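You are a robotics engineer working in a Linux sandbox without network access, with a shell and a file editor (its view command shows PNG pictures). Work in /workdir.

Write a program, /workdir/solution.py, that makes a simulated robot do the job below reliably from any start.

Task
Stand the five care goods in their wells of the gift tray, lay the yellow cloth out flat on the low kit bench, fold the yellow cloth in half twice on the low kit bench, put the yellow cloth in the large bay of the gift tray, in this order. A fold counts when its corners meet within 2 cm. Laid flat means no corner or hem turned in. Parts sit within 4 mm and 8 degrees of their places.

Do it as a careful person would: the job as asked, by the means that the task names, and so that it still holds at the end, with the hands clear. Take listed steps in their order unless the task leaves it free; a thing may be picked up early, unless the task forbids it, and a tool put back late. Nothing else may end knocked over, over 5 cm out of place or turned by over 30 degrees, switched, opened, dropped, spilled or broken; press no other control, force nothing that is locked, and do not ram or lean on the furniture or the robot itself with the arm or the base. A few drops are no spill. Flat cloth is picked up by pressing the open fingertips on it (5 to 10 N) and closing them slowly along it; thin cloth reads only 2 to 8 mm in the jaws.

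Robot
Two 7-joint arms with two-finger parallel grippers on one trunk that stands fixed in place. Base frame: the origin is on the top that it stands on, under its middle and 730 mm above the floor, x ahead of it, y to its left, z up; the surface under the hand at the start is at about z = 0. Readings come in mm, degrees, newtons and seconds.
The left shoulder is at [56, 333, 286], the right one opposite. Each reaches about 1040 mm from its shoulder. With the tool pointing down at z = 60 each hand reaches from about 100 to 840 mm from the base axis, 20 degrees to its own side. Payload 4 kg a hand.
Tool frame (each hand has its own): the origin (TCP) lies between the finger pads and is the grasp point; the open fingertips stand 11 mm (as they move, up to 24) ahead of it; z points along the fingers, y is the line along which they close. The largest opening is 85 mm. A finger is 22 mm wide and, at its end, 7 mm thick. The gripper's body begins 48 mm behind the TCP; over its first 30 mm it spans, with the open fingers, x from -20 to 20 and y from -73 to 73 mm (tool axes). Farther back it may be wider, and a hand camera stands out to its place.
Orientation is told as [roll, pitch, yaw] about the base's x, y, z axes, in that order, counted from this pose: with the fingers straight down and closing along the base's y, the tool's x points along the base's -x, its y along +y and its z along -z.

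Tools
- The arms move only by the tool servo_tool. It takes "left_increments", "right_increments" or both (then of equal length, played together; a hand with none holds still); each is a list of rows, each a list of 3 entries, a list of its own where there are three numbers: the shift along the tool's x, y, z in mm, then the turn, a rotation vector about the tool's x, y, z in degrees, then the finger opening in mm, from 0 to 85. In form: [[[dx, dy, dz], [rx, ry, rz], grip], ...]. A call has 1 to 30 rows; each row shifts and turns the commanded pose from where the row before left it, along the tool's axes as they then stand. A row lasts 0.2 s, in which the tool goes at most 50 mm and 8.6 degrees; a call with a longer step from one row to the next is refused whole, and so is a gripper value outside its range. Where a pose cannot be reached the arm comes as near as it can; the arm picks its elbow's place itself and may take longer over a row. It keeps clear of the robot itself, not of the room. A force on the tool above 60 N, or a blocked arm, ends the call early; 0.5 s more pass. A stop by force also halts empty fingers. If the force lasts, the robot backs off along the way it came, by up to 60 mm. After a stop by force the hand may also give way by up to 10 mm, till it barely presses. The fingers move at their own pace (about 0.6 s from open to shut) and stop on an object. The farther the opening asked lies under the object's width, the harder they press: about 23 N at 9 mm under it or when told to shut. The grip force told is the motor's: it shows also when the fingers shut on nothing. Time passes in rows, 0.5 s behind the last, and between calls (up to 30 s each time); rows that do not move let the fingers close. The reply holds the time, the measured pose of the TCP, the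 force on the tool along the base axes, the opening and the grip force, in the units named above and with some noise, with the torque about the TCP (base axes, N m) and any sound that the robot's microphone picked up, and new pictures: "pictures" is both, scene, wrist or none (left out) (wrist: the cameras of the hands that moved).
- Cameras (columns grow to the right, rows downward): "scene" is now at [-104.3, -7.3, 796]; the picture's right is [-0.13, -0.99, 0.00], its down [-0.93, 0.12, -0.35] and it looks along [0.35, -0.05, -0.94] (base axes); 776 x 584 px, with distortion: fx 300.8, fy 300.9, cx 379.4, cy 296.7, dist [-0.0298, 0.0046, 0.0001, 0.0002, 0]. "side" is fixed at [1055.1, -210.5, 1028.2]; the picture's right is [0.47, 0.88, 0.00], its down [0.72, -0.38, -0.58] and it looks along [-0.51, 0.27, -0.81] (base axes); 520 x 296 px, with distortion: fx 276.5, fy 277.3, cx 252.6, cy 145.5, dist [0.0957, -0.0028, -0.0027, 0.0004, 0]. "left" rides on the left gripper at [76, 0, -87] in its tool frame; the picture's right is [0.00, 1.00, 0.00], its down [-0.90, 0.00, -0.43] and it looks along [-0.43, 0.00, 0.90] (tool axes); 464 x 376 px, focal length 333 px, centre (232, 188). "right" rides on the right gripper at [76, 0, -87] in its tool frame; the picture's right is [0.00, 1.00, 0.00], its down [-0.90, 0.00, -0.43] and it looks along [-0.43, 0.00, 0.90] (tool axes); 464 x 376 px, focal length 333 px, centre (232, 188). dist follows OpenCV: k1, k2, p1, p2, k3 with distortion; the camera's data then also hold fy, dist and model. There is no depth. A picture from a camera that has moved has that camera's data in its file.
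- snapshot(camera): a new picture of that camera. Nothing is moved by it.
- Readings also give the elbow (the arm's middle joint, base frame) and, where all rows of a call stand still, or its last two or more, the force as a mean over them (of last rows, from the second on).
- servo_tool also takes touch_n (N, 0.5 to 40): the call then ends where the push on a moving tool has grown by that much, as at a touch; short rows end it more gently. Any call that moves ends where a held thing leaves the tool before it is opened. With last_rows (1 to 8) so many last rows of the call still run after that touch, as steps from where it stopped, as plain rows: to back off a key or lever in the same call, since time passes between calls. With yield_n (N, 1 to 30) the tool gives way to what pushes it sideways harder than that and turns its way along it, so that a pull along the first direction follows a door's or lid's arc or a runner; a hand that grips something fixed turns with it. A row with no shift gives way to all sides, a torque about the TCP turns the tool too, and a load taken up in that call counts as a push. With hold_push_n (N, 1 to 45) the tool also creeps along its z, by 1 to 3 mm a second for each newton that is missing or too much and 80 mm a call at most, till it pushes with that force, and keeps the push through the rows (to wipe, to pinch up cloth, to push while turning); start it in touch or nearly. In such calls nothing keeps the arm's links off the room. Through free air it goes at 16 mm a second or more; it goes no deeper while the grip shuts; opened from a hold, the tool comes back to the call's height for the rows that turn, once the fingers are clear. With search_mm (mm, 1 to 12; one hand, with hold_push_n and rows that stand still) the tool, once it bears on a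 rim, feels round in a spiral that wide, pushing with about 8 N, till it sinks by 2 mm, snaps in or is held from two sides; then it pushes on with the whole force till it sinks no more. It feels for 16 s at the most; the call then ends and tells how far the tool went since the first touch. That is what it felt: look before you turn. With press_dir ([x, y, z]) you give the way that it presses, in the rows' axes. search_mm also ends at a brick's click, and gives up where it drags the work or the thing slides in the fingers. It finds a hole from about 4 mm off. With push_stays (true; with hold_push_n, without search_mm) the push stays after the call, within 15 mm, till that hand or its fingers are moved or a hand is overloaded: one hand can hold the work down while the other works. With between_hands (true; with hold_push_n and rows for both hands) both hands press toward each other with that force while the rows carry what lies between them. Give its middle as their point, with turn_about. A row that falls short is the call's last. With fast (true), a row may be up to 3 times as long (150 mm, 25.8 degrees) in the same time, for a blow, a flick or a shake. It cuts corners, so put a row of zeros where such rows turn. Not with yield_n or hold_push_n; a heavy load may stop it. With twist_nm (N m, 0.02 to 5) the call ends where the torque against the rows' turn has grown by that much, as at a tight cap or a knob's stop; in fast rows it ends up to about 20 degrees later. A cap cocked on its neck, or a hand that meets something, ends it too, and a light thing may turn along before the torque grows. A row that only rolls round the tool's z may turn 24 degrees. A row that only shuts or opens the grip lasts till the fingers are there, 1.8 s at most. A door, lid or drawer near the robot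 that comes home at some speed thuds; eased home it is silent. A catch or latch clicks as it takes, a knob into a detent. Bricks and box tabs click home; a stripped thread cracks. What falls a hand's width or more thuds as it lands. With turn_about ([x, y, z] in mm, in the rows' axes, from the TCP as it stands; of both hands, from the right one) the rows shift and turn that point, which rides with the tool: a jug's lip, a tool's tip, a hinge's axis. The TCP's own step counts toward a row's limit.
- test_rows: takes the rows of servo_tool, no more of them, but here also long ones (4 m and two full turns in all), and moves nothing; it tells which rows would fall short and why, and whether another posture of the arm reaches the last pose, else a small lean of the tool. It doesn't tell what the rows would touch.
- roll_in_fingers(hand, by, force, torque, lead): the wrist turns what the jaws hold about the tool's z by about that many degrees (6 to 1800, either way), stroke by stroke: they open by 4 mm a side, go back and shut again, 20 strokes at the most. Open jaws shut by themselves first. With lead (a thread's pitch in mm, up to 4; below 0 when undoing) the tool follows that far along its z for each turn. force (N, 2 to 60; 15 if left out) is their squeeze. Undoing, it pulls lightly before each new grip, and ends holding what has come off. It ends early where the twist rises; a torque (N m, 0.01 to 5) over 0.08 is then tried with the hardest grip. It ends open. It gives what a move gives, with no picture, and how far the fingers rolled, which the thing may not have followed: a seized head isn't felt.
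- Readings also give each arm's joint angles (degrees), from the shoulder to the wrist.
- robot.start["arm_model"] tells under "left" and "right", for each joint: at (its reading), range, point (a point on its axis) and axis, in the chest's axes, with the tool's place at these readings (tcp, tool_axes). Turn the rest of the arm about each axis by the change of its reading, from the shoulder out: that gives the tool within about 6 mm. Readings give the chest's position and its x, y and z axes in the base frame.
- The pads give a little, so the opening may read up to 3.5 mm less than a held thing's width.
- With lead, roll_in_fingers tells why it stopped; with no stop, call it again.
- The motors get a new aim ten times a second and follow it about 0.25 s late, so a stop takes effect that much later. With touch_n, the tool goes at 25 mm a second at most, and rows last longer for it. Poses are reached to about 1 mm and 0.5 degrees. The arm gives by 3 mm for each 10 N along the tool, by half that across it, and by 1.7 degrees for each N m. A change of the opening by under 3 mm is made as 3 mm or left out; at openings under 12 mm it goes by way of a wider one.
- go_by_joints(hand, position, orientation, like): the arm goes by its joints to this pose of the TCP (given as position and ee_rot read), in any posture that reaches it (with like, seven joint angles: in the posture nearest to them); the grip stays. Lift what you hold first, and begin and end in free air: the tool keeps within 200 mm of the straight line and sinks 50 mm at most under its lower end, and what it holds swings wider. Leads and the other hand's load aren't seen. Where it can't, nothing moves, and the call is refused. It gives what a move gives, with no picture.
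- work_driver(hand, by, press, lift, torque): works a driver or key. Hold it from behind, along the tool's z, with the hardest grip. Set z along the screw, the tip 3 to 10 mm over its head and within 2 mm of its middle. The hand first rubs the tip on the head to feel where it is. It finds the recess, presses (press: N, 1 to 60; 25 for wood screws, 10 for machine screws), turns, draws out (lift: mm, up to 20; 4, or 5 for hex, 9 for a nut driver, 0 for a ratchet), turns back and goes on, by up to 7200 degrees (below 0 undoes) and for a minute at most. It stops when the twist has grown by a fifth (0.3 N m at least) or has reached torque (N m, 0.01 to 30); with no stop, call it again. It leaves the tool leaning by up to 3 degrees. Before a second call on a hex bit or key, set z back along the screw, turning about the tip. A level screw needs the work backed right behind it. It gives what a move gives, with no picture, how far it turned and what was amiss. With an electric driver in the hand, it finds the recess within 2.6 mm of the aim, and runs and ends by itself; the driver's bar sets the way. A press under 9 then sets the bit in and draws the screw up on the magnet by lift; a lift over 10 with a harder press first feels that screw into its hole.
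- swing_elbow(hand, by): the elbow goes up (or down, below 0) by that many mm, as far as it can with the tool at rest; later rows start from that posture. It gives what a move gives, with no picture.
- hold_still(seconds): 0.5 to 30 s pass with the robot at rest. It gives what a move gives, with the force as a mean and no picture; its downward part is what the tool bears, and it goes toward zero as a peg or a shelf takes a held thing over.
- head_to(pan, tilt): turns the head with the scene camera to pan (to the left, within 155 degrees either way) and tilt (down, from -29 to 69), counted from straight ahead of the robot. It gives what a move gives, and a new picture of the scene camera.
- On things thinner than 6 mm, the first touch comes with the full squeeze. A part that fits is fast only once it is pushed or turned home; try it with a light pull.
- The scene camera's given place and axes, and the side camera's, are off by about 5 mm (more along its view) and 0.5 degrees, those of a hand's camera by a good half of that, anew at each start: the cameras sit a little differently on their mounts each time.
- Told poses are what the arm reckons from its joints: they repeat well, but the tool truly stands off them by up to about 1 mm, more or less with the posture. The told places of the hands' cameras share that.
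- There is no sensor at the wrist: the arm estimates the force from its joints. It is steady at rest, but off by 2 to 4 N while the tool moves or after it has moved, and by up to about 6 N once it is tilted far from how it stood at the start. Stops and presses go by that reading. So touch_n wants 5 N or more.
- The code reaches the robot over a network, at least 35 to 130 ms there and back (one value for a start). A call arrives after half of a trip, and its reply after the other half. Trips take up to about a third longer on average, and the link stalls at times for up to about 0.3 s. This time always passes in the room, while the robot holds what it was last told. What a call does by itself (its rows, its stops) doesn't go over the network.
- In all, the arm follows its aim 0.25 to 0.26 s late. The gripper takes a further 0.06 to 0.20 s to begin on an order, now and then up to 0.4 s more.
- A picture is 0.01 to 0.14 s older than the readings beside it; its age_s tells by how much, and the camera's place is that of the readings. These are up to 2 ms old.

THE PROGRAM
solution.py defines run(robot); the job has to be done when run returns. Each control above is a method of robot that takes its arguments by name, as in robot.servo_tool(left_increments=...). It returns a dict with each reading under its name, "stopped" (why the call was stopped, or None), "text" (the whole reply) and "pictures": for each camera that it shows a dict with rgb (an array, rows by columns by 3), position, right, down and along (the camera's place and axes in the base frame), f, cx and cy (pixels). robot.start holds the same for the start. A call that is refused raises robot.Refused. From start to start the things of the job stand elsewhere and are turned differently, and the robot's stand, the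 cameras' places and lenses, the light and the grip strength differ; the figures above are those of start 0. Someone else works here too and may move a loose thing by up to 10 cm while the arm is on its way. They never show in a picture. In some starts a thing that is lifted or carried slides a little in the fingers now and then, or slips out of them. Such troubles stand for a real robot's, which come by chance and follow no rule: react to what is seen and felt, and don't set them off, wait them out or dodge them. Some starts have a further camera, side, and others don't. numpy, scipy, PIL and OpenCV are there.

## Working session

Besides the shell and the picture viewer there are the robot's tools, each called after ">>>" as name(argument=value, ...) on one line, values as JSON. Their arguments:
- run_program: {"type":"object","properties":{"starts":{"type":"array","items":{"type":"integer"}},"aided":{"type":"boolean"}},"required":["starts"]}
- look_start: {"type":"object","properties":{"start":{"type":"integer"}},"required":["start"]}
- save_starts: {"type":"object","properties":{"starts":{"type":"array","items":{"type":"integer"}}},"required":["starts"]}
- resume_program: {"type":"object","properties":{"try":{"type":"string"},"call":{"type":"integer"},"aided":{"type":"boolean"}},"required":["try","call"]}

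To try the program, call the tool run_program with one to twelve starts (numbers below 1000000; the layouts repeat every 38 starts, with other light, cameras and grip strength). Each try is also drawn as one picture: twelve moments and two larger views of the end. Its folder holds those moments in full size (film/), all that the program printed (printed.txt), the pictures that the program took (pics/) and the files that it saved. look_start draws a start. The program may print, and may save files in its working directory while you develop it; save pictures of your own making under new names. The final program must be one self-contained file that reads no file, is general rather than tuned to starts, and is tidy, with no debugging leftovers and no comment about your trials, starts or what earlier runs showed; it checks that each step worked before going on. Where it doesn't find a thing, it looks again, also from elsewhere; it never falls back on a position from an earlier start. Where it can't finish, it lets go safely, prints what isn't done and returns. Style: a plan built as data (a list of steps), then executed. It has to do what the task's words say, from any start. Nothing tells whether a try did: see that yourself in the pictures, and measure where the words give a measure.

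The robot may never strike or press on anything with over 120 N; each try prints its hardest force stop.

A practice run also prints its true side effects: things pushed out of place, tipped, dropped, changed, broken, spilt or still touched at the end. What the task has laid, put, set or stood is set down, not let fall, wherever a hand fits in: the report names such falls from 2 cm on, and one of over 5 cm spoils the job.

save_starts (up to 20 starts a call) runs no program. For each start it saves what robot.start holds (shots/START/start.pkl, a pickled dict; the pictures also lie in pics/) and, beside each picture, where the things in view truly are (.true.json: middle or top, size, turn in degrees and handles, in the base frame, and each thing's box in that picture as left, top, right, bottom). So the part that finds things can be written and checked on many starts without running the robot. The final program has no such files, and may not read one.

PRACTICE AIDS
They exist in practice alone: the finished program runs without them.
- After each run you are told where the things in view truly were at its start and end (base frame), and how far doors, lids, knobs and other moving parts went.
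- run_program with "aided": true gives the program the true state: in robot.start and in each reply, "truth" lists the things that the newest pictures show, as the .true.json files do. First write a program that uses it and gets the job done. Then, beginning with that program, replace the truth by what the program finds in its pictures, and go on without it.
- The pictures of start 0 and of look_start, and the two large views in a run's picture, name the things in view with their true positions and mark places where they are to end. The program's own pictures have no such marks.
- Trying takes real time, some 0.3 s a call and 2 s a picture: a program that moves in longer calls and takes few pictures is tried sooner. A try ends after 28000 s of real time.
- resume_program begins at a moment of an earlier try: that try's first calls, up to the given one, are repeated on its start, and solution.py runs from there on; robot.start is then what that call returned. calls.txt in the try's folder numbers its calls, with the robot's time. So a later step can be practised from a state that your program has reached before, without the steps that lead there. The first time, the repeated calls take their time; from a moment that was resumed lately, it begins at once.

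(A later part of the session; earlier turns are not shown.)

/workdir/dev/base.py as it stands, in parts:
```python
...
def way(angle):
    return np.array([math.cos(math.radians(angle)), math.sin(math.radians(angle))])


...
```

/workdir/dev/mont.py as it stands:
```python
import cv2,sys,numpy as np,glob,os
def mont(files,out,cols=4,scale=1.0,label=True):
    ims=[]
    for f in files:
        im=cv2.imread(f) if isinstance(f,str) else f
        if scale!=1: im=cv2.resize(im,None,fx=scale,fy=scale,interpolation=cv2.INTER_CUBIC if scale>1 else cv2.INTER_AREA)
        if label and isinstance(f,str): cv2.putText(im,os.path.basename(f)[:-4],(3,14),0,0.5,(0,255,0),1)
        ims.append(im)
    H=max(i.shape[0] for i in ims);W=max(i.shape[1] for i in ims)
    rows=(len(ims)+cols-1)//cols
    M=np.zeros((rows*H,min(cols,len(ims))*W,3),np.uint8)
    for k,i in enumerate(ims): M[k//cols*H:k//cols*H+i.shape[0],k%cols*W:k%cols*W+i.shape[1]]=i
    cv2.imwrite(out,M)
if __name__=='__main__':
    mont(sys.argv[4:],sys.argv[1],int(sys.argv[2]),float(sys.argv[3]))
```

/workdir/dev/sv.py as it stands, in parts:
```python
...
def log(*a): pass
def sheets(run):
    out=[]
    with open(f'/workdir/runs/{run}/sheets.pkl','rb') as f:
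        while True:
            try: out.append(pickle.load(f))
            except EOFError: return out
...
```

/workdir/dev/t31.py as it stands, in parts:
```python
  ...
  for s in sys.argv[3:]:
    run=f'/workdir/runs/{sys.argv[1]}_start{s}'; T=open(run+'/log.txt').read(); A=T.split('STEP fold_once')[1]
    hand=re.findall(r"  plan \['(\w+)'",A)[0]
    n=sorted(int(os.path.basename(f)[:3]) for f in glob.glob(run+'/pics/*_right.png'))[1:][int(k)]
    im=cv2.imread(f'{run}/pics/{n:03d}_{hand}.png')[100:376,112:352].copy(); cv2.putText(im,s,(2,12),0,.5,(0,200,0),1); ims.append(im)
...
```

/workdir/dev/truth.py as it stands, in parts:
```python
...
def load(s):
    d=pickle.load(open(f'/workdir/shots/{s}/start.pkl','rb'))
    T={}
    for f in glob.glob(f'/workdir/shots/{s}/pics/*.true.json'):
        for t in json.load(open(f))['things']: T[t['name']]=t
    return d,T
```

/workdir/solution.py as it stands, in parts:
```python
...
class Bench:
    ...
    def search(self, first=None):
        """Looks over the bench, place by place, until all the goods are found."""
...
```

```bash
cd /workdir; cat dev/goods.py
```

```text
# ---------------------------------------------------------------- choosing grips

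# Heights on each thing's axis at which it is gripped, and how far the fingertips may reach past that point.
GRIPS = {'tin': ((20,), (6, 9)), 'bottle': ((38, 47), (14, 9, 5)), 'dauber': ((42,), (14, 9, 5)),
         'stick': ((29,), (10, 6, 2.5)), 'block': ((20,), (9, 5, 2.5))}
FOUND = 0.24
Move = namedtuple('Move', 'merit name pick opening thickness goal place')


@functools.cache
def hand_balls(opening, held):
    """The hand as balls (x, y, z, radius) in the tool frame, with the fingertips as far ahead as they come."""
    tip = tip_length(held)
    balls = [[x, side * (opening / 2 + y), tip - 2 - back, 2]
             for back, thick in ((0, 7), (8, 7), (16, 7.5), (26, 12), (38, 17))
             for y in (2, thick - 2) for x in (-9, 0, 9) for side in (1, -1)]
    balls += [[0, side * (opening / 2 + 12), tip - 54, 14] for side in (1, -1)]
    balls += [[0, y, -68, 20] for y in (-53, -27, 0, 27, 53)] + [[-30, 0, -100, 24]]
    balls += [[78, y, -100, 22] for y in (-25, 0, 25)] + [[0, 0, z, 48] for z in range(-125, -330, -40)]
    return np.array(balls)


def clearance(balls, poses, solids):
    """For each pose, the least gap between the balls and the solids or the bench top."""
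    p, R = (np.array(part) for part in zip(*poses))
    points = p[:, None] + balls[:, :3] @ R.transpose(0, 2, 1)
    gaps = points[..., 2] + 1.5
    low, high = points.min((0, 1)) - 60, points.max((0, 1)) + 60
    for solid in solids:
        size = np.linalg.norm(solid.half)
        if (solid.p + size > low).all() and (solid.p - size < high).all():
            gaps = np.minimum(gaps, solid.distance(points))
    return (gaps - balls[:, 3]).min(1)


def lean_of(R):
    return math.degrees(math.acos(np.clip(-R[2, 2], -1, 1)))


def plumb(R):
    """The nearest orientation with the fingers straight down."""
    return turn(unit(cross(R[:, 2], -UP)) * lean_of(R)) @ R


def relative(frame_pose, pose):
    return frame_pose[1].T @ (pose[0] - frame_pose[0]), frame_pose[1].T @ pose[1]


def compose(frame_pose, pose):
    return frame_pose[0] + frame_pose[1] @ pose[0], frame_pose[1] @ pose[1]


def raised(pose, by):
    return pose[0] + UP * by, pose[1]


def backed(pose, by):
    return pose[0] - by * pose[1][:, 2], pose[1]


class Bench:
    """What is known of the bench and the things on it, and the looking that keeps it up to date."""

    def __init__(self, arms):
        self.arms, self.mount = arms, np.zeros(6)
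        self.top = self.tray = self.board = self.heap = None
        self.goods = {}

    def view(self):
        """The left camera's picture from the last move."""
        view = View(self.arms.now['pictures']['left'], self.mount, (*self.arms.pose('left'), self.arms.width('left')))
        view.raw = self.arms.now['pictures']['left'], (*self.arms.pose('left'), self.arms.width('left'))  #DBG
        return view

    def look(self, target, distance, slant, bearings):
        """Pictures of target from several sides; at bearing 0 the camera stands beyond it."""
        views, target = [], np.asarray(target, float)
        self.arms.straighten('left')
        azimuth = heading(target - self.arms.shoulder['left'])
        if self.arms.now['left_joint angles'][6] * self.arms.posture('left', target, rpy(0, 0, azimuth + 180 + bearings[0])).roll < 0:
            bearings = bearings[::-1]
        for bearing in bearings:
            poses = []
            for nearer, less, turned in itertools.product((1, 0.85, 0.7), (0, 10, 20), (1, 0.7, 1.3)):
                R = rpy(0, 25.5 - slant + less, azimuth + 180 + bearing * turned)
                poses.append((target - R @ (nearer * distance * np.array([-0.43, 0, 0.903]) + [76, 0, -87]), R))
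            pose = max(poses, key=lambda pose: min(self.arms.ease('left', *pose), 3))
            p, R = self.arms.pose('left')
            self.arms.go({'left': [(at(p, max(p[2], 135)),), (*pose, 85), (None,)]}, pictures='wrist')
            if 'left' in self.arms.now['pictures']:
                views.append(self.view())
        return views

    def others(self, without):
        return [Solid(*pose, GOODS[name].size, GOODS[name].round) for name, pose in self.goods.items() if name != without]

    def solids(self, without=None):
        solids = TRAY.solids(*self.tray) + [s for s in (self.board, self.heap) if s]
        if self.board:
            solids.append(Solid(at(self.board.p, 14), self.board.R, (32, 32, 10)))
        return solids + self.others(without)

    def well(self, name):
        return compose(self.tray, (np.array([Tray.WELLS[name][0], Tray.ROW, Tray.SEAT + GOODS[name].height / 2]), np.eye(3)))

    def seated(self, name):
        if name not in self.goods:
            return False
        p, R = relative(self.well(name), self.goods[name])
        return np.linalg.norm(p[:2]) < 3 and abs(p[2]) < 4.5 and R[2, 2] > 0.995

    def survey(self):
        """Finds the bench and the tray, and sets the left camera's mount right by the tray's edges."""
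        scene = View(self.arms.robot.start['pictures']['scene'])
        self.arms.go({'right': [(self.arms.shoulder['right'] + [280, 20, -20],)]})
        for pan in (20, -20, 50):
            self.top = find_bench(scene)
            p = find_tray([scene], self.top, self.top.p, 560, 4)[1]
            high = self.look(p + at(130 * unit((p - self.arms.shoulder['left'])[:2]), 0), 580, 3, (-80, 80))
            _, p, R = find_tray(high, self.top, p, 60, 2.5)
            views = self.look(p + R @ [0, -85, 20], 275, 20, (-125, -45, 45, 125))
            self.mount[:] = 0
            p, R, support = fit_edges(TRAY, p, R, views + high, (10, 10, 0.7, 0.1, 0.1, 3), (14, 8, 4, 3, 2, 1.5, 1.5), self.mount)
            log('tray', p, heading(R[:, 0]), support, self.mount)
            if support > 0.55:
                self.tray = p, R
                self.board = find_board(high, p, 450, 3)
                self.note_heap(high, p, 520)
                return True
            self.arms.now = self.arms.robot.head_to(pan=pan, tilt=62)
            scene = View(self.arms.now['pictures']['scene'])
        return False

    def note_heap(self, views, middle, half):
        chart = Chart(middle, half, 12, 3)
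        patch = largest_patch((chart.paint(views, lambda v: v.colour('cloth'))[0] > 0.4) & (self.top.inset(chart.points) > -20))
        if patch is not None and cv2.contourArea(patch) * chart.step ** 2 > 4000:
            self.heap = Heap(chart, cv2.fillPoly(np.zeros(chart.points.shape[:2], np.uint8), [patch], 1))

    def follow_tray(self, views):
        """Brings the tray's pose up to date, with what stands in it."""
        inside = {name: relative(self.tray, pose) for name, pose in self.goods.items() if self.seated(name)}
        freedom = (2, 2, 0.01, 0.01, 0.01, 0.6)
        p, R, support = fit_edges(TRAY, *self.tray, views, freedom, (3, 2, 1.5))
        if support < 0.4:
            _, p, R = find_tray(views, self.top, self.tray[0], 140, 2.5)
            p, R, support = fit_edges(TRAY, p + UP * self.tray[0][2], R, views, (5, 5, 0.01, 0.01, 0.01, 3), (8, 4, 3, 2, 1.5))
        log('follow', p - self.tray[0], support)
        if support >= 0.4:
            self.tray = p, R
            self.goods.update({name: compose(self.tray, pose) for name, pose in inside.items()})
        return support >= 0.4

    def note(self, name, views, middle, radius):
        """Looks for one of the goods, in its well and within radius of middle."""
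        fit, well = (0.0,), self.well(name)
        if np.linalg.norm((well[0] - middle)[:2]) < radius + 10:
            fit = refine(GOODS[name], *well, views, (1, 1, 2, 3, 3, 2), above=Tray.INSERT + 1)
        if fit[0] < 1.4 * FOUND:
            fit = max(fit, locate(name, views, middle, radius), key=lambda fit: fit[0])
        quality, p, R = (*fit, None, None)[:3]
        log('note', name, radius, round(quality, 2), *err(self, name, p, R))
        if quality < FOUND or self.top.inset(p) < -15:
            return False
        self.goods[name] = p, R
        return True

    def note_wells(self):
        """Checks what stands in the wells."""
        views = self.look(self.well('dauber')[0], 260, 30, (-100, 60))
        self.follow_tray(views)
        for name, (p, _) in list(self.goods.items()):
            if np.linalg.norm((p - self.well(name)[0])[:2]) < 20 and not self.note(name, views, self.well(name)[0], 60):
                del self.goods[name]

    def inspect(self, target):
        """A close look round a place, for all the loose goods near it."""
        views = self.look(at(target, 20), 285, 32, (-115, 0, 115))
        for name in GOODS:
            if name not in self.goods:
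                self.note(name, views, target, 160)
            elif not self.seated(name) and np.linalg.norm((self.goods[name][0] - target)[:2]) < 100:
                p = self.goods.pop(name)[0]
                self.note(name, views, p, 15) or self.note(name, views, p, 150)

    def search(self, first=None):
        """Looks over the bench, place by place, until all the goods are found."""
        middle = self.board.p if self.board else self.tray[0]
        places = [middle] + [middle + at(200 * d, 0) for d in circle(6)] + [self.tray[0] + self.tray[1] @ [x, -280, 0] for x in (120, -120)]
        for place in ([] if first is None else [first]) + [p for p in places if self.top.inset(p) > 0]:
            if len(self.goods) == len(GOODS):
                break
            views = self.look(at(place, 15), 430, 24, (-120, -40, 40, 120))
            if place is middle:
                self.board = find_board(views, middle, 200, 2) or self.board
            for name in GOODS:
                if name not in self.goods:
                    self.note(name, views, place, 250)


class Packer:
    """Stands the goods in their wells with the left hand."""

    def __init__(self, arms, bench):
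        self.arms, self.bench = arms, bench
        self.misses = dict.fromkeys(GOODS, 0)

    def holds(self, name):
        """Ways to hold a thing: merit, the tool's pose in the thing's frame, the thickness between the jaws, the side."""
        shape, (p, R) = GOODS[name], self.bench.goods[name]
        slants = (0, 15, 30) if R[2, 2] > 0.85 else (0, 15, 30, 45, 55, 65, 90)
        sides = range(0, 360, 15 if shape.round else 90)
        for height, depth, slant, sign, side in itertools.product(*GRIPS[name], slants, (1, -1), sides):
            L = turn([0, 0, side]) @ turn([0, sign * slant, 0]) @ DOWN
            lean = lean_of(R @ L)
            if lean < 56 and (slant or sign > 0) and (slant < 45 or abs((R @ L)[2, 1]) < 0.3):
                thickness = shape.size[0 if side % 180 else 1]
                merit = 0.2 * depth - 0.05 * slant - 0.04 * lean - 0.002 * max(slant - 45, 0) ** 2 - 6 * abs((R @ L)[2, 1]) * (slant > 30)
                yield merit, (UP * (height - shape.height / 2) + (depth - tip_length(thickness)) * L[:, 2], L), thickness, side

    def goals(self, name, side):
        """Where a thing may be set down, as (kind, merit, poses): its well, or the free bench for a new grip."""
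        shape, bench = GOODS[name], self.bench
        p, R = bench.well(name)
        column = np.vstack([p + UP * z + 0.6 * shape.hull @ R.T for z in (0, 20)])
        if all(solid.distance(column).min() > 0 for solid in bench.others(name)):
            yield 'well', 14, [(p, R @ turn([0, 0, yaw])) for yaw in range(0, 360, 15 if shape.round else 180)]
        spots = [bench.tray[0] + bench.tray[1] @ [x, y, 0] for y in (-245, -320) for x in (130, 40, -50)]
        spots = [s for s in spots if bench.top.inset(s) > 80 and min(o.distance(at(s, 8)[None])[0] for o in bench.solids(name)) > 75]
        yaws = [turn([0, 0, yaw]) for yaw in range(0, 360, 30)]
        yield 'stand', 6 if bench.goods[name][1][2, 2] < 0.95 else -12, [(at(s, shape.height / 2), Z) for s in spots for Z in yaws]
        if bench.goods[name][1][2, 2] < 0.5:
            lying = [Z @ turn([0, 90 * way_up, 0]) @ turn([0, 0, -side]) for Z in yaws for way_up in (1, -1)]
            yield 'lay', -3, [(at(s, -(shape.hull @ Q[2]).min()), Q) for s in spots[:2] for Q in lying]

    def best_move(self, name):
        shape, solids = GOODS[name], self.bench.solids(name)
        p, R = self.bench.goods[name]
        if shape.round:
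            R = turn([0, 0, heading(R[:, 2])]) @ turn([0, lean_of(-R), 0])
            self.bench.goods[name] = p, R
        picks = []
        for thickness, holds in itertools.groupby(sorted(self.holds(name), key=lambda h: h[2]), key=lambda h: h[2]):
            holds = [(h, compose((p, R), h[1])) for h in holds]
            holds = [(h, pose, min(self.arms.ease('left', *pose), self.arms.ease('left', *backed(pose, 70)))) for h, pose in holds]
            holds = [hold for hold in holds if hold[2] > 0]
            for play in (11, 7, 4) if holds else ():
                balls = hand_balls(thickness + 2 * play, thickness)
                gaps = np.minimum(*(clearance(balls, [backed(hold[1], by) for hold in holds], solids) for by in (0, 20)))
                picks += [(h[0] + 0.6 * min(gap, 8) + 4 * min(gap - 2, 0) + 0.3 * play + 0.06 * min(ease, 20), h, pose, thickness + 2 * play)
                          for (h, pose, ease), gap in zip(holds, gaps) if gap > -1.5]
        best, tried = None, set()
        for merit, (_, hold, thickness, side), pose, opening in sorted(picks, key=lambda pick: -pick[0]):
            kind = (round(hold[0][2]), round(hold[1][2, 2], 2), round(hold[1][2, 0], 2), 0 if shape.round else side)
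            if kind in tried or (best and merit + 18 < best.merit):
                continue
            tried.add(kind)
            for goal, bonus, targets in self.goals(name, side):
                tools = [compose(target, hold) for target in targets]
                tools = [(tool, min(self.arms.ease('left', *tool), self.arms.ease('left', *raised(tool, 60)))) for tool in tools]
                tools = [(tool, ease) for tool, ease in tools if ease > 0 and lean_of(tool[1]) < (35 if goal == 'well' else 70)]
                gaps = clearance(hand_balls(thickness + 4, thickness), [tool for tool, _ in tools], solids) if tools else []
                for (tool, ease), gap in zip(tools, gaps):
                    worth = merit + bonus + 0.7 * min(gap, 4) + 0.04 * min(ease, 30)
                    if gap > 0.3 and (not best or worth > best.merit):
                        best = Move(worth, name, pose, opening, thickness, goal, tool)
        return best

    def grasp(self, move):
        """Takes hold of the thing, if a last look finds it and its neighbours where they were."""
        arms, bench, shape = self.arms, self.bench, GOODS[move.name]
        hover = backed(move.pick, 70)
        arms.go({'left': [(at(hover[0], max(hover[0][2], 135)), hover[1], 85), hover, (None,)]}, pictures='wrist')
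        if arms.now['stopped']:
            return False
        p, R = bench.goods[move.name]
        q, _, support = fit_edges(shape, p, R, [bench.view()], (2, 2, 0.5, 1, 1, 2), (4, 3, 2, 1.5))
        log('hover', round(support, 2), q - p)
        if support < 0.3 or np.linalg.norm(q - p) > 3:
            return False
        arms.go({'left': [(None, None, move.opening), (None,), backed(move.pick, 50)]}, step=20)
        stopped = arms.go({'left': [move.pick]}, step=5, touch_n=12)
        if stopped and np.linalg.norm(arms.pose('left')[0] - move.pick[0]) > 2.5:
            show(arms, 'blocked', ['left'])
            return self.withdraw(move.opening)
        arms.go({'left': [(None, None, 0), (None,)]})
        show(arms, 'closed', ['left'])
        return abs(arms.width('left') - move.thickness + 2) < 7 or self.withdraw(move.opening)

    def withdraw(self, opening):
        self.arms.go({'left': [(None, None, opening), (None,)]})
        pose = self.arms.pose('left')
        self.arms.go({'left': [backed(pose, 12), (*backed(pose, 24), opening + 6), backed(pose, 70)]}, step=12)
        return False

    def carry(self, move, held, to):
        """Carries the thing over the others, with room for it to slide down in the fingers."""
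        arms = self.arms
        shape, solids, start = GOODS[move.name], self.bench.solids(move.name), arms.pose('left')
        load = held[0] + shape.hull @ held[1].T
        load = np.vstack([load, load + [0, 0, 22]])
        balls = np.vstack([hand_balls(move.thickness, move.thickness), np.column_stack([load, np.zeros(len(load))])])
        for lift in range(20, 200, 10):
            level = max(start[0][2] + lift, to[0][2])
            stops = [(at(start[0], level), start[1]), (at(to[0], level), to[1])]
            if min(arms.ease('left', *pose, passing=True) for pose in arms.trace('left', stops)) < 4:
                stops[1:1] = [(p, plumb(R)) for p, R in stops]
            if clearance(balls, arms.trace('left', stops), solids).min() > 8:
                break
        log('carry', lift, len(stops))
        if not arms.go({'left': [raised(start, 10)]}, step=10):
            arms.go({'left': stops + [to, (None,)]}, step=28, angle=7, pictures='wrist')
        if self.holding(move) and not arms.reached('left', to):
            log('SHORT')
            arms.go_by_joints('left', *raised(to, 110))
            arms.go({'left': [to, (None,)]}, step=28, pictures='wrist')

    def holding(self, move):
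        return self.arms.width('left') > min(move.thickness - 8, 12)

    def sense_hold(self, move, held):
        """The thing's pose in the fingers, from the picture of the last move."""
        shape, view, tool = GOODS[move.name], self.bench.view(), self.arms.pose('left')
        view.eye, view.axes = tool[1].T @ (view.eye - tool[0]), view.axes @ tool[1]
        sag = unit(-tool[1][2] * [1, 0, 1])
        slid = [(held[0] + down * sag + aside * cross(sag, [0, 1, 0]), turn([0, pitch, 0]) @ held[1])
                for down in range(0, 45, 6) for aside in (-10, -5, 0, 5, 10) for pitch in (-9, 0, 9)]
        order = np.argsort(-colour_match(shape, *map(np.array, zip(*slid)), [view], -999))
        guesses = [(held, 1.25, 4, 1)] + [(slid[i], 1, 9, 3) for i in order[:60]]
        fits = []
        for pose, trust, reach, play in guesses:
            p, R, support = fit_edges(shape, *pose, [view], (play, 0.3, play, 0.3, play, 0.3), (reach, 4, 3, 2, 1.5), above=-999)
            tilt = np.linalg.norm(turn_of(R @ held[1].T))
            fits.append((trust * support * colour_match(shape, p[None], R[None], [view], -999)[0] ** 0.3 / (1 + tilt / 100), p, R))
        quality, p, R = max(fits, key=lambda fit: fit[0])
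        t = truth(self.arms, NAMES[move.name])
        log('held', int(100 * quality), int(100 * fits[0][0]), p - held[0], turn_of(R @ held[1].T), 'true', relative(tool, (np.array(t['centre']), np.eye(3)))[0] - held[0] if t else '', t['tilt'] if t else '')
        dump(self.arms, move, held, self.bench.mount, t)
        return (p, R) if quality > 0.22 else held

    def set_down(self, move, held, target):
        """Lowers the thing onto its place, feeling for the well where it meets the rim."""
        arms = self.arms
        R = target[1] @ held[1].T
        tool = target[0] - R @ held[0], R
        arms.go({'left': [raised(tool, 30), (None,), (None,)]}, step=10)
        arms.go({'left': [raised(tool, -8)]}, step=3, touch_n=6)
        show(arms, 'down', ['left']); log('  over', arms.pose('left')[0] - tool[0])
        if move.goal == 'well' and 5 < arms.pose('left')[0][2] - tool[0][2] < 17 and self.holding(move):
            still = [[[0, 0, 0], [0, 0, 0], arms.grip['left']]] * 3
            arms.play({'left': still}, hold_push_n=8, search_mm=4, press_dir=(-R[2]).tolist())
            log('  search', arms.pose('left')[0] - tool[0], arms.now['text'].splitlines()[-1][:200])
        return arms.pose('left')[0][2] - tool[0][2] < 5

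    def shift(self, move):
        """Takes one thing to its well or to a place for a new grip."""
        arms, bench, name = self.arms, self.bench, move.name
        log('MOVE', name, move.goal, round(move.merit, 1), move.pick[0], 'lean', round(lean_of(move.pick[1])), round(lean_of(move.place[1])), move.opening)
        if not self.grasp(move):
            return False
        p, R = bench.goods.pop(name)
        planned = relative(move.pick, (p, R))
        held = relative(arms.pose('left'), (p, R))[0] * [1, 0, 1], planned[1]
        target = compose(move.place, planned)
        on_tray, landed = relative(bench.tray, target), False
        self.carry(move, held, raised(move.place, 45))
        for attempt in range(3):
            if self.holding(move) and (attempt or 'left' not in arms.now['pictures']):
                arms.go({'left': [raised(arms.pose('left'), 30), (None,)]}, step=15, pictures='wrist')
            if not self.holding(move):
                show(arms, 'lost', ['left'])
                return self.withdraw(85)
            if move.goal == 'well':
                bench.follow_tray([bench.view()])
                target = compose(bench.tray, on_tray)
            held = self.sense_hold(move, held)
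            landed = self.set_down(move, held, target)
            if landed:
                break
        self.withdraw(arms.width('left') + 6)
        bench.goods[name] = target
        return landed

    def fill_wells(self):
        bench, last = self.bench, None
        for _ in range(22):
            bench.search(last)
            waiting = [name for name in bench.goods if not bench.seated(name)]
            moves = [move for move in map(self.best_move, waiting) if move]
            if not moves:
                break
            name = max(moves, key=lambda move: move.merit - 5 * self.misses[move.name]).name
            last = bench.goods[name][0]
            bench.inspect(last)
            move = name in bench.goods and self.best_move(name)
            if not move or not self.shift(move):
                self.misses[name] += 1
            last = self.arms.pose('left')[0]
            if move and move.goal == 'well':
                bench.note_wells()
        return all(bench.seated(name) for name in GOODS)
```

```bash
cd /workdir; cat dev/t28.py dev/hv.py dev/mock.py dev/t22.py dev/st.sh; export OMP_NUM_THREADS=1; python3 dev/t28.py 2 023 024 025 | cut -c1-170; grep -n "def tip_length" -A4 dev/vis.py; python3 - <<'E'
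import pickle
f=open('runs/025_start0/sheets.pkl','rb'); d=pickle.load(f); print(d['truth'])
E
```

```text
# fold-2 / transfer summary from logs, in the frame of the fold
import sys,re,ast,glob,numpy as np
from sv import way,heading
def C(l): return np.array(ast.literal_eval(re.search(r'\[\[.*?\]\]',l.replace(' ','')).group(0)),float)
def sp(c,n=3): return int(round(np.linalg.norm(c[:,None,:n]-c[:,:n],axis=-1).max()))
f=lambda a:'/'.join(str(int(round(x))) for x in a)
for run in [r for n in sys.argv[2:] for r in sorted(glob.glob(f'/workdir/runs/{n}_start*'))]:
    T=open(run+'/log.txt').read(); V=(re.findall(r'^V (.*)',T,re.M) or [''])[0].replace(' ','').replace("'",'')
    for m in re.finditer(r'STEP fold_once True',T):
        c1=C([l for l in T[:m.start()].split('\n') if l.startswith('SHEET')][-1].split('(')[1])
        A,_,B=T[m.end():].partition('STEP fold_again'); B=B.split('STEP')[0]
        try:
            pick,ang,fw=map(float,re.findall(r"  plan \[.*\] (\S+) (\S+) (\S+)",A)[0]); H=C(re.findall(r'HOLD 1 (.*)',A)[0])
            s={l.split()[1]:l for l in A.split('\n') if l.startswith('>')}; c2=C([l for l in A.split('\n') if l.startswith('SHEET')][-1].split('(')[1])
        except Exception: continue
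        out=np.sign((H[0]-H[1])@way(pick)); fr=(c1[:,:2]-H.mean(0))@way(pick+fw)
        o=sorted(range(4),key=lambda k:(fr[k]<0,(-1 if fr[k]>0 else 1)*c1[k,2]))  # bottom to top after the fold
        u,v=-way(ang+fw),out*way(ang); a=c2[o,:2]@u; b=c2[o,:2]@v; l1=np.abs(fr[o]); b1=(c1[o,:2]-H.mean(0))@way(pick)*out
        if '2' in sys.argv[1]: print(run.split('/')[-1][1:].replace('_start','.'),V.split(')')[0][1:],'f1 len',f(l1-147),'lat',f(b1-b1.max()),'w',s['up'].split(']] ')[1][4:].replace(' ','') if 'up' in s else '','hang',f(C(s['up'])[o,2].min()-C(s['up'])[o,2]) if 'up' in s else '','end len',f(a-a.max()),'lat',f(b-b.max()),'=',sp(c2))
        if '3' in sys.argv[1] and '> shut' in B:
            print(run.split('/')[-1][1:].replace('_start','.'),V.split(')')[1][1:],sp(c2),*[f"{l.split()[1]} {sp(C(l))}({sp(C(l),2)})"+(l.split()[-1] if l.split()[1] in('shut','up') else '') for l in B.split('\n') if l.startswith('>')])
from sv import *
def panel(run,i,half=225,step=1.2):
    d=sheets(run)[i]; sh=mk(d); im,px=ortho(sh.views,sh.middle,half=half,step=step)
    ch=Chart(sh.middle,half,0,step); h=sample(sh.height.astype('f4'),sh.chart.pixel(ch.points))
    hm=cv2.applyColorMap(np.clip((h+3)*10,0,255).astype('u1'),cv2.COLORMAP_TURBO); hm[sample(sh.mask,sh.chart.pixel(ch.points))==0]=0
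    hm=np.ascontiguousarray(hm[::-1,::-1])
    if d['truth']:
        for k,c in enumerate(d['truth']['own_corners']): cv2.circle(im,px(np.array(c)),2,(255,0,0),1)
    cv2.polylines(hm,[np.array([px(c) for c in sh.corners])],True,(255,255,255),1)
    cv2.putText(im,f"{run.split('start')[1]}.{i}",(2,12),0,.45,(0,120,0),1)
    return im,hm
if __name__=='__main__':
    half=float(sys.argv[2]); P=[panel(f'{sys.argv[1]}_start{a.split(".")[0]}',int(a.split(".")[1]),half,half/160) for a in sys.argv[3:]]
    mont([p[0] for p in P]+[p[1] for p in P],'a.png',len(P))
import os; os.makedirs('/tmp/mock',exist_ok=True)
from sv import *
import sv,time
from truth import load
class Rb:
    class Refused(Exception): pass
    def __init__(s,d): s.start=d; s.now=dict(d); s.now['stopped']=None; s.now['pictures']={}
    def servo_tool(s,touch_n=None,**k):
        n=s.now=dict(s.now)
        for h in HANDS:
            rows=k.get(h+'_increments')
            if not rows: continue
            p,R=np.array(n[h+'_position'],float),rpy(*n[h+'_ee_rot']); n['clock']+=.2*len(rows)/(1+('left_increments' in k and 'right_increments' in k))
            for d,r,g in rows:
                assert np.linalg.norm(d)<=50 and np.linalg.norm(r)<=8.6 and 0<=g<=85,(d,r,g)
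                p=p+R@d; R=R@turn(r); p[2]=max(p[2],24)
            n[h+'_position']=p.tolist(); n[h+'_ee_rot']=Rotation.from_matrix(R@DOWN).as_euler('xyz',degrees=True).tolist(); n[h+'_gripper_width']=max(g,2)
            j=list(n[h+'_joint angles']); j[6]=s.arms.posture(h,p,R).roll*SIGN[h]; n[h+'_joint angles']=j
        return n
def setup(s):
    d,T=load(s); rb=Rb(d); arms=rb.arms=Arms(rb); b=Bench(arms); v=View(d['pictures']['scene']); b.top=find_bench(v)
    c=np.array([322,371.]) if s not in (6,18,20,31,34) else np.array([286,336.]); b.tray=at(c,0),turn([0,0,45]); b.note_heap([v],c,520)
    for k in GOODS: b.goods[k]=b.well(k)
    os.chdir('/tmp/mock'); return Folder(arms,b)
def loud(*a):
    if not a[0].startswith(('   tip','   aim','   touch','   shut')): print(*[np.round(x,1) if isinstance(x,(float,np.ndarray)) else x for x in a])
class Fake:
    def __init__(s,c,a,l,w): s.corners=np.array([c+way(a)*x*w/2+way(a+90)*y*l/2 for x,y in ((1,1),(-1,1),(-1,-1),(1,-1))]); s.middle=c
    def misfit(s,*a): return 0,0,0
    def flaw(s,c): return 0
from mock import *
sv.stage=lambda *a:0; sv.log=loud; sv.show=lambda *a:0
for s,a in ((0,10),(6,50)):
    F=setup(s); F.sheet=Fake(F.centre,a,288,288); t=time.time(); F.square(F.sheet,9)
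    sv.log=lambda *a:0; print(F.fold_angles); sv.log=loud
    F.see=lambda *a:Fake(F.centre,heading(F.crease),295,147); print(F.fold_once(),time.time()-t); S1=F.sheet
    for sv.V2 in [(16,0,14,44,True)]:
        F.sheet=S1; F.see=lambda *a:Fake(F.centre,heading(F.closed)+45,147,147); print(F.fold_again(),time.time()-t); S=F.sheet; c0=F.closed
    for sv.V3 in [("across",27,84,8)]: F.sheet=S; F.pack()
#!/bin/bash
# stage summary: st.sh RUN starts...
r=$1; shift
for s in "$@"; do echo "== $s $(grep '^V' /workdir/runs/${r}_start$s/log.txt)"; sed -n '/STEP lay/,$p' /workdir/runs/${r}_start$s/log.txt | grep "^>\|STEP\|plan \[\|MISSED\|plan 0" | sed 's/, /,/g' | cut -c1-130; done
23.10 12,62,9,4 f1 len -4/0/-1/1 lat 0/-3/0/-1 w [3.2,6.5] hang -18/0/-10/-12 end len -20/0/-8/-9 lat -3/-16/0/-1 = 24
23.11 6,62,14,3 f1 len 6/3/1/-2 lat 0/-11/-5/-3 w [2.3,2.3] hang -15/-4/0/-16 end len -21/-7/0/-15 lat 0/-23/-16/-2 = 27
23.12 12,62,9,4 f1 len -4/2/-3/2 lat 0/-2/-9/-4 w [11.5,5.5] hang -24/0/-20/-18 end len -25/0/-20/-16 lat -3/-18/-5/0 = 29
23.2 6,50,14,3 f1 len -2/0/2/-1 lat -2/-6/0/-1 w [3.7,4.1] hang -7/0/-18/-2 end len -10/-3/-15/0 lat -7/-11/0/-11 = 19
23.25 6,62,14,3 f1 len -2/2/1/1 lat -8/-8/-2/0 w [3.3,3.0] hang -18/0/-1/-13 end len -22/-1/0/-9 lat -5/-14/-11/0 = 23
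23.27 12,62,9,4 f1 len -2/2/0/1 lat -4/-4/0/-1 w [2.8,2.4] hang -18/0/-13/-3 end len -20/0/-8/-2 lat -2/-13/0/-7 = 23
23.36 10,74,12,4 f1 len -2/2/-5/1 lat 0/-3/-8/-3 w [3.2,2.4] hang -18/0/-18/-17 end len -24/0/-15/-14 lat 0/-14/-8/-1 = 28
23.37 10,74,12,4 f1 len 0/2/-4/1 lat 0/-3/-10/-5 w [3.1,5.7] hang -18/0/-18/-18 end len -24/0/-16/-16 lat 0/-11/-13/-5 = 26
23.4 6,50,14,3 f1 len -2/1/0/0 lat -2/-4/0/-2 w [2.4,2.4] hang -14/0/-6/-2 end len -17/0/-3/-1 lat -2/-4/-1/0 = 17
23.7 6,62,14,3 f1 len 3/-1/4/-4 lat 0/-6/-7/-3 w [2.8,2.4] hang -11/-11/0/-17 end len -18/-15/0/-14 lat 0/-7/-14/-4 = 23
23.8 6,50,14,3 f1 len -12/0/-4/2 lat -4/-5/-7/0 w [4.4,2.9] hang -19/0/-2/-3 end len -27/-1/0/0 lat -14/-7/-9/0 = 30
24.0 7,0,14,50 f1 len -3/1/-1/1 lat -3/-4/-6/0 w [4.1,3.2] hang -9/0/-2/-1 end len -16/-4/-3/0 lat 0/-2/-8/-3 = 16
24.14 7,1,24,42 f1 len -2/2/-3/0 lat 0/-2/-8/-3 w [2.1,4.0] hang -45/0/0/-36 end len -58/0/0/-47 lat 0/-95/-96/0 = 112
24.17 7,1,14,50 f1 len 1/2/2/-3 lat 0/-4/-1/-1 w [3.7,2.4] hang -1/0/0/-7 end len -8/-4/0/-4 lat 0/-4/-3/-5 = 9
24.25 16,1,24,50 f1 len -1/-1/4/1 lat -6/-6/-11/0 w [4.1,3.0] hang -7/-3/0/-8 end len -10/-4/0/-6 lat -9/-9/-10/0 = 12
24.27 7,1,24,42 f1 len -2/2/0/2 lat -3/-1/0/0 w [2.8,2.4] hang -9/-1/-3/0 end len -15/-3/-1/0 lat -2/-1/0/0 = 15
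24.30 7,0,24,50 f1 len -2/4/0/0 lat -3/-5/0/0 w [1.9,2.2] hang -39/0/-38/0 end len -47/0/-47/0 lat -12/-71/0/-69 = 85
24.36 7,0,14,50 f1 len -2/0/-4/2 lat 0/-4/-7/-3 w [2.4,2.9] hang -37/0/-1/-33 end len -54/0/-6/-40 lat 0/-113/-85/-6 = 125
24.37 7,1,24,50 f1 len 0/0/-2/1 lat 0/-5/-9/-2 w [1.7,2.1] hang -36/0/0/-35 end len -37/0/-2/-28 lat 0/-93/-99/-8 = 105
24.5 16,1,24,50 f1 len 2/-3/3/-7 lat 0/0/-3/-2 w [2.8,2.8] hang -3/0/-16/-30 end len -15/0/-4/-21 lat 0/-12/0/0 = 27
25.38 16,0,14,50,False f1 len 2/-3/2/-4 lat -2/-4/0/-2 w [2.0,2.4] hang -43/0/0/-41 end len -58/-6/0/-53 lat 0/-91/-88/-17 = 105
25.43 16,0,14,44,True f1 len 2/-2/4/-3 lat 0/-2/-7/-7 w [3.2,2.4] hang -5/0/0/-5 end len -9/-2/0/-2 lat 0/-5/-3/-9 = 15
25.45 16,0,14,44,True f1 len -1/1/2/-1 lat -4/-7/-6/0 w [3.2,2.3] hang -11/-1/0/-5 end len -13/-2/0/-3 lat 0/-9/-6/-3 = 14
25.52 16,0,24,46,False f1 len -4/0/0/1 lat 0/0/-3/-6 w [3.7,2.3] hang -8/0/-3/-1 end len -14/-3/0/0 lat 0/-1/0/-2 = 14
25.55 16,0,24,46,False f1 len 0/3/-4/2 lat 0/-3/-5/-1 w [2.4,2.0] hang -38/0/0/-36 end len -54/-50/0/-51 lat -8/-188/-192/0 = 199
25.60 16,1,14,50,False f1 len 2/-1/5/-2 lat 0/-2/-9/-7 w [3.9,2.1] hang -6/-2/0/-19 end len -12/-3/0/-17 lat -4/-11/-6/0 = 19
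25.63 16,0,14,50,False f1 len 1/0/2/0 lat 0/-2/-4/-3 w [4.0,2.3] hang -14/0/0/-8 end len -15/-2/0/-5 lat 0/-9/-6/-4 = 16
25.65 16,1,14,50,False f1 len -2/-12/0/2 lat 0/-7/-2/-1 w [3.3,2.2] hang -16/-7/0/-5 end len -18/-2/0/-2 lat 0/-14/-9/-10 = 22
25.68 16,0,14,50,False f1 len 0/-8/1/0 lat -3/-8/-4/0 w [2.0,2.4] hang -50/-5/0/-38 end len -63/-24/0/-46 lat 0/-69/-88/-19 = 108
25.74 16,0,14,44,True f1 len 4/-4/6/-1 lat 0/-1/-8/-1 w [2.1,2.3] hang -34/-4/0/-36 end len -45/-4/0/-40 lat 0/-74/-62/-11 = 85
25.75 16,0,24,46,False f1 len -2/-1/1/0 lat -6/0/-9/-11 w [3.1,3.1] hang -21/-1/0/-6 end len -21/0/0/-3 lat 0/-12/-11/-16 = 24
160:def tip_length(width):
161-    return float(np.interp(width, [0, 30, 45, 60, 85], [24, 23.5, 22, 19, 11]))
162-
163-
164-def fit_edges(shape, p, R, views, freedom, reaches, mount=None, above=-99):Traceback (most recent call last):
  File "<stdin>", line 2, in <module>
FileNotFoundError: [Errno 2] No such file or directory: 'runs/025_start0/sheets.pkl'
```

```bash
cd /workdir; python3 - <<'E'
import pickle
f=open('runs/025_start43/sheets.pkl','rb')
while True:
    try: d=pickle.load(f)
    except EOFError: break
    print(d['clock'],d['truth'])
E
ls runs/025_start43; grep -n "cloth" runs/025_start43/*.txt | grep -v "^runs/025_start43/log" | head -8 | cut -c1-400; cd dev; python3 hv.py 025 110 43.-2 45.-2 52.-2 63.-2
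```

```text
46.4 {'name': 'yellow cloth', 'centre': [671.0, 348.0, 14.0], 'corners': [[557.0, 255.0, 2.0], [697.0, 225.0, 4.0], [759.0, 429.0, 1.0], [696.0, 460.0, 1.0]], 'top_z': 46.0, 'own_corners': [[759.0, 429.0, 1.0], [618.0, 421.0, 1.0], [557.0, 255.0, 2.0], [739.0, 310.0, 1.0]], 'lies_open': 0.37}
79.6 {'name': 'yellow cloth', 'centre': [424.0, -32.0, 2.0], 'corners': [[254.0, -160.0, 3.0], [545.0, -173.0, 1.0], [587.0, 99.0, 1.0], [358.0, 112.0, 1.0]], 'top_z': 19.0, 'own_corners': [[254.0, -160.0, 3.0], [545.0, -173.0, 1.0], [587.0, 99.0, 1.0], [369.0, 57.0, 1.0]], 'lies_open': 0.9}
124.8 {'name': 'yellow cloth', 'centre': [400.0, -46.0, 1.0], 'corners': [[198.0, -107.0, 1.0], [457.0, -240.0, 1.0], [604.0, 13.0, 1.0], [343.0, 140.0, 7.0]], 'top_z': 7.0, 'own_corners': [[198.0, -107.0, 1.0], [457.0, -240.0, 1.0], [604.0, 13.0, 1.0], [343.0, 140.0, 7.0]], 'lies_open': 0.97}
159.4 {'name': 'yellow cloth', 'centre': [399.0, -48.0, 1.0], 'corners': [[198.0, -109.0, 1.0], [461.0, -249.0, 1.0], [600.0, 13.0, 1.0], [339.0, 150.0, 7.0]], 'top_z': 7.0, 'own_corners': [[198.0, -109.0, 1.0], [461.0, -249.0, 1.0], [600.0, 13.0, 1.0], [339.0, 150.0, 7.0]], 'lies_open': 1.0}
221.2 {'name': 'yellow cloth', 'centre': [404.0, -34.0, 2.0], 'corners': [[240.0, -19.0, 1.0], [499.0, -170.0, 3.0], [571.0, -41.0, 1.0], [311.0, 104.0, 12.0]], 'top_z': 12.0, 'own_corners': [[499.0, -170.0, 3.0], [497.0, -167.0, 1.0], [240.0, -19.0, 1.0], [246.0, -22.0, 8.0]], 'lies_open': 0.52}
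280.0 {'name': 'yellow cloth', 'centre': [408.0, -49.0, 3.0], 'corners': [[337.0, -122.0, 3.0], [480.0, -118.0, 14.0], [480.0, 29.0, 13.0], [332.0, 27.0, 4.0]], 'top_z': 16.0, 'own_corners': [[346.0, -125.0, 1.0], [339.0, -120.0, 2.0], [337.0, -122.0, 3.0], [339.0, -116.0, 11.0]], 'lies_open': 0.27}
334.6 {'name': 'yellow cloth', 'centre': [295.0, 405.0, 18.0], 'corners': [[268.0, 308.0, 24.0], [386.0, 394.0, 7.0], [296.0, 503.0, 7.0], [239.0, 442.0, 12.0]], 'top_z': 45.0, 'own_corners': [[293.0, 480.0, 7.0], [317.0, 484.0, 7.0], [300.0, 502.0, 7.0], [296.0, 503.0, 7.0]], 'lies_open': 0.2}
calls.txt
film
film.png
log.txt
pics
printed.txt
sheets.pkl
solution.py
trace.txt
```

View /workdir/dev/a.png

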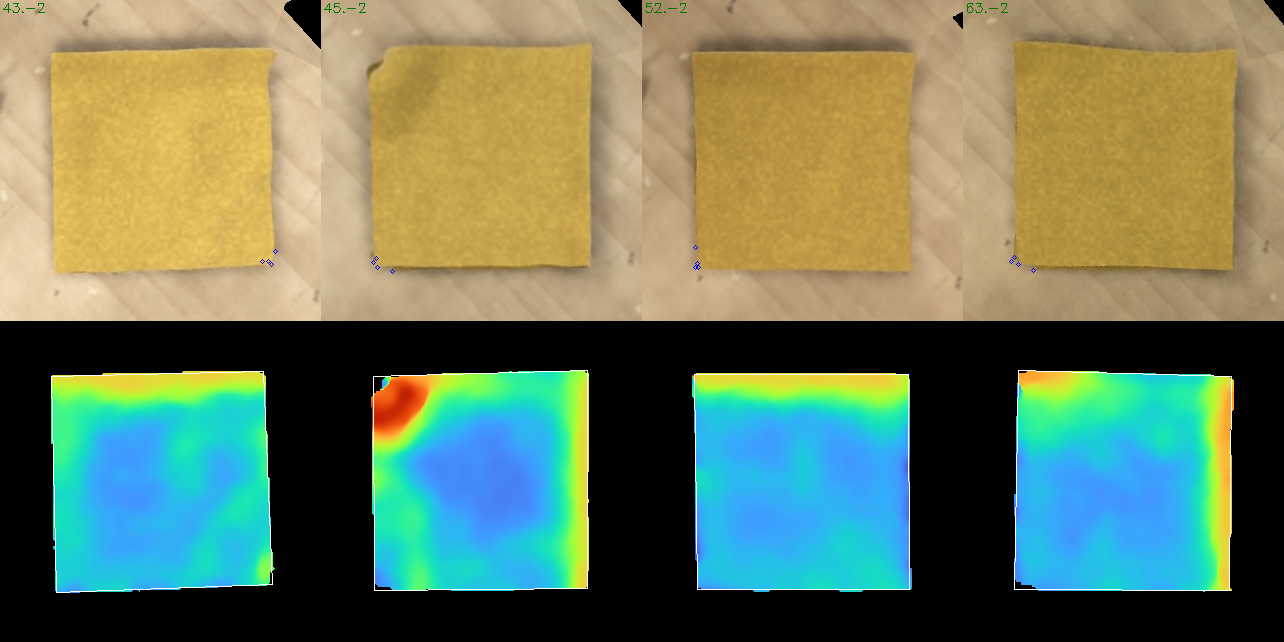

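```bash
cd /workdir/dev; cat > t32.py <<'E'
# gather of each layer during the fold-2 pinch (front+back travel), and jaw readings
import sys,re,ast,glob,numpy as np
from sv import way,heading
def C(l): return np.array(ast.literal_eval(re.search(r'\[\[.*?\]\]',l.replace(' ','')).group(0)),float)
def sp(c,n=3): return int(round(np.linalg.norm(c[:,None,:n]-c[:,:n],axis=-1).max()))
f=lambda a:'/'.join(str(int(round(x))) for x in a)
for run in [r for n in sys.argv[1:] for r in sorted(glob.glob(f'/workdir/runs/{n}_start*'))]:
    T=open(run+'/log.txt').read(); V=(re.findall(r'^V (.*)',T,re.M) or [''])[0].replace(' ','').replace("'",'')
    for m in re.finditer(r'STEP fold_once True',T):
        c1=C([l for l in T[:m.start()].split('\n') if l.startswith('SHEET')][-1].split('(')[1])
        A=T[m.end():].partition('STEP fold_again')[0]
        try:
            hands,pick,ang,fw=re.findall(r"  plan (\[.*\]) (\S+) (\S+) (\S+)",A)[0]; pick,ang,fw=map(float,(pick,ang,fw)); H=C(re.findall(r'HOLD 1 (.*)',A)[0])
            S=[l for l in A.split('\n') if l.startswith('>')]; c2=C([l for l in A.split('\n') if l.startswith('SHEET')][-1].split('(')[1])
        except Exception: continue
        u=way(pick+fw); fr=(c1[:,:2]-H.mean(0))@u
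        o=sorted(range(4),key=lambda k:(fr[k]<0,(-1 if fr[k]>0 else 1)*c1[k,2]))
        loose=int(hands.startswith("['right"))
        out=[]
        for l in S:
            if l.split()[1] in ('up','laid'): out.append(l.split()[1]+' w'+str(ast.literal_eval(l[l.rindex('['):])[0])); continue
            g=np.abs(fr[o])-np.abs((C(l)[o,:2]-H.mean(0))@u); out.append(f"{l.split()[1]} top {g[0]+g[3]:.0f} low {g[1]+g[2]:.0f} w{ast.literal_eval(l[l.rindex('['):])[0]}")
        print(run.split('/')[-1][1:].replace('_start','.'),V.split(')')[0][1:],'|'.join(out),'=',sp(c2))
E
python3 t32.py 024 025
```

```text
24.0 7,0,14,50 shut top 48 low 43 w4.1|z40 top 49 low 45 w4.1|up w4.1|laid w3.6 = 16
24.14 7,1,24,42 shut top 36 low 35 w2.1|z40 top 40 low 29 w2.1|up w2.1|laid w2.1 = 112
24.17 7,1,14,50 shut top 43 low 37 w5.1|z40 top 52 low 45 w3.7|up w3.7|laid w3.7 = 9
24.25 16,1,24,50 shut top 41 low 39 w9.6|z40 top 55 low 56 w4.1|up w4.1|laid w4.1 = 12
24.27 7,1,24,42 shut top 34 low 34 w8.0|z40 top 44 low 43 w2.8|up w2.8|laid w2.8 = 15
24.30 7,0,24,50 shut top 44 low 38 w5.9|z40 top 53 low 49 w1.9|up w1.9|laid w1.9 = 85
24.36 7,0,14,50 shut top 37 low 34 w2.4|z40 top 42 low 39 w2.4|up w2.4|laid w2.4 = 125
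24.37 7,1,24,50 shut top 49 low 45 w1.7|z40 top 38 low 32 w1.7|up w1.7|laid w1.7 = 105
24.5 16,1,24,50 shut top 51 low 42 w3.6|z40 top 70 low 59 w3.2|up w2.8|laid w2.8 = 27
25.38 16,0,14,50,False shut top 58 low 38 w2.4|z40 top 69 low 37 w2.0|up w2.0|laid w2.0 = 105
25.43 16,0,14,44,True shut top 37 low 33 w3.5|z40 top 53 low 48 w3.2|up w3.2|laid w3.2 = 15
25.45 16,0,14,44,True shut top 45 low 41 w3.2|z40 top 55 low 52 w3.2|up w3.2|laid w3.2 = 14
25.52 16,0,24,46,False shut top 35 low 34 w3.7|z40 top 44 low 43 w3.7|up w3.7|laid w3.2 = 14
25.55 16,0,24,46,False shut top 45 low 41 w4.0|z40 top 39 low 34 w2.4|up w2.4|laid w2.4 = 199
25.60 16,1,14,50,False shut top 54 low 43 w4.7|z40 top 74 low 58 w3.9|up w3.9|laid w3.9 = 19
25.63 16,0,14,50,False shut top 54 low 35 w4.4|z40 top 67 low 46 w4.0|up w4.0|laid w4.0 = 16
25.65 16,1,14,50,False shut top 47 low 34 w3.7|z40 top 64 low 44 w3.3|up w3.3|laid w3.3 = 22
25.68 16,0,14,50,False shut top 52 low 33 w2.4|z40 top 63 low 35 w2.0|up w2.0|laid w2.0 = 108
25.74 16,0,14,44,True shut top 39 low 34 w8.1|z40 top 51 low 46 w2.1|up w2.1|laid w2.1 = 85
25.75 16,0,24,46,False shut top 50 low 34 w3.5|z40 top 64 low 45 w3.1|up w3.1|laid w3.1 = 24
```

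```bash
cd /workdir/dev; cat t31.py; cat > t33.py <<'E'
from sv import *
import glob,re
rows=[]
for s in sys.argv[3:]:
    run=f'/workdir/runs/{sys.argv[1]}_start{s}'; T=open(run+'/log.txt').read(); A=T.partition('STEP fold_once True')[2]
    hand=re.findall(r"  plan \['(\w+)'",A)[0]
    R=sorted(glob.glob(run+'/pics/*_right.png')); 
    for k in sys.argv[2]:
        im=cv2.imread(R[int(k)+(1 if R[0].endswith('000_right.png') else 0)].replace('right',hand))[190:350,152:312]
        im=cv2.resize(im,None,fx=2,fy=2,interpolation=cv2.INTER_CUBIC); cv2.putText(im,f'{s}.{k}',(2,14),0,.5,(0,0,255),1); rows.append(im)
n=len(sys.argv[2]); rows=[rows[i*n+j] for j in range(n) for i in range(len(rows)//n)]
mont(rows,'a.png',len(sys.argv[3:]))
E
python3 t33.py 025 012 55 74 52 43
```

```text
# wrist pictures of the loose-side hand during fold 2: t31.py RUN idx(0 shut,1 z40,2 up,3 laid) starts
import sys,glob,re,os,cv2,numpy as np
from mont import mont
ims=[]
for k in sys.argv[2]:
  for s in sys.argv[3:]:
    run=f'/workdir/runs/{sys.argv[1]}_start{s}'; T=open(run+'/log.txt').read(); A=T.split('STEP fold_once')[1]
    hand=re.findall(r"  plan \['(\w+)'",A)[0]
    n=sorted(int(os.path.basename(f)[:3]) for f in glob.glob(run+'/pics/*_right.png'))[1:][int(k)]
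    im=cv2.imread(f'{run}/pics/{n:03d}_{hand}.png')[100:376,112:352].copy(); cv2.putText(im,s,(2,12),0,.5,(0,200,0),1); ims.append(im)
mont(ims,'a.png',len(sys.argv)-3)
```

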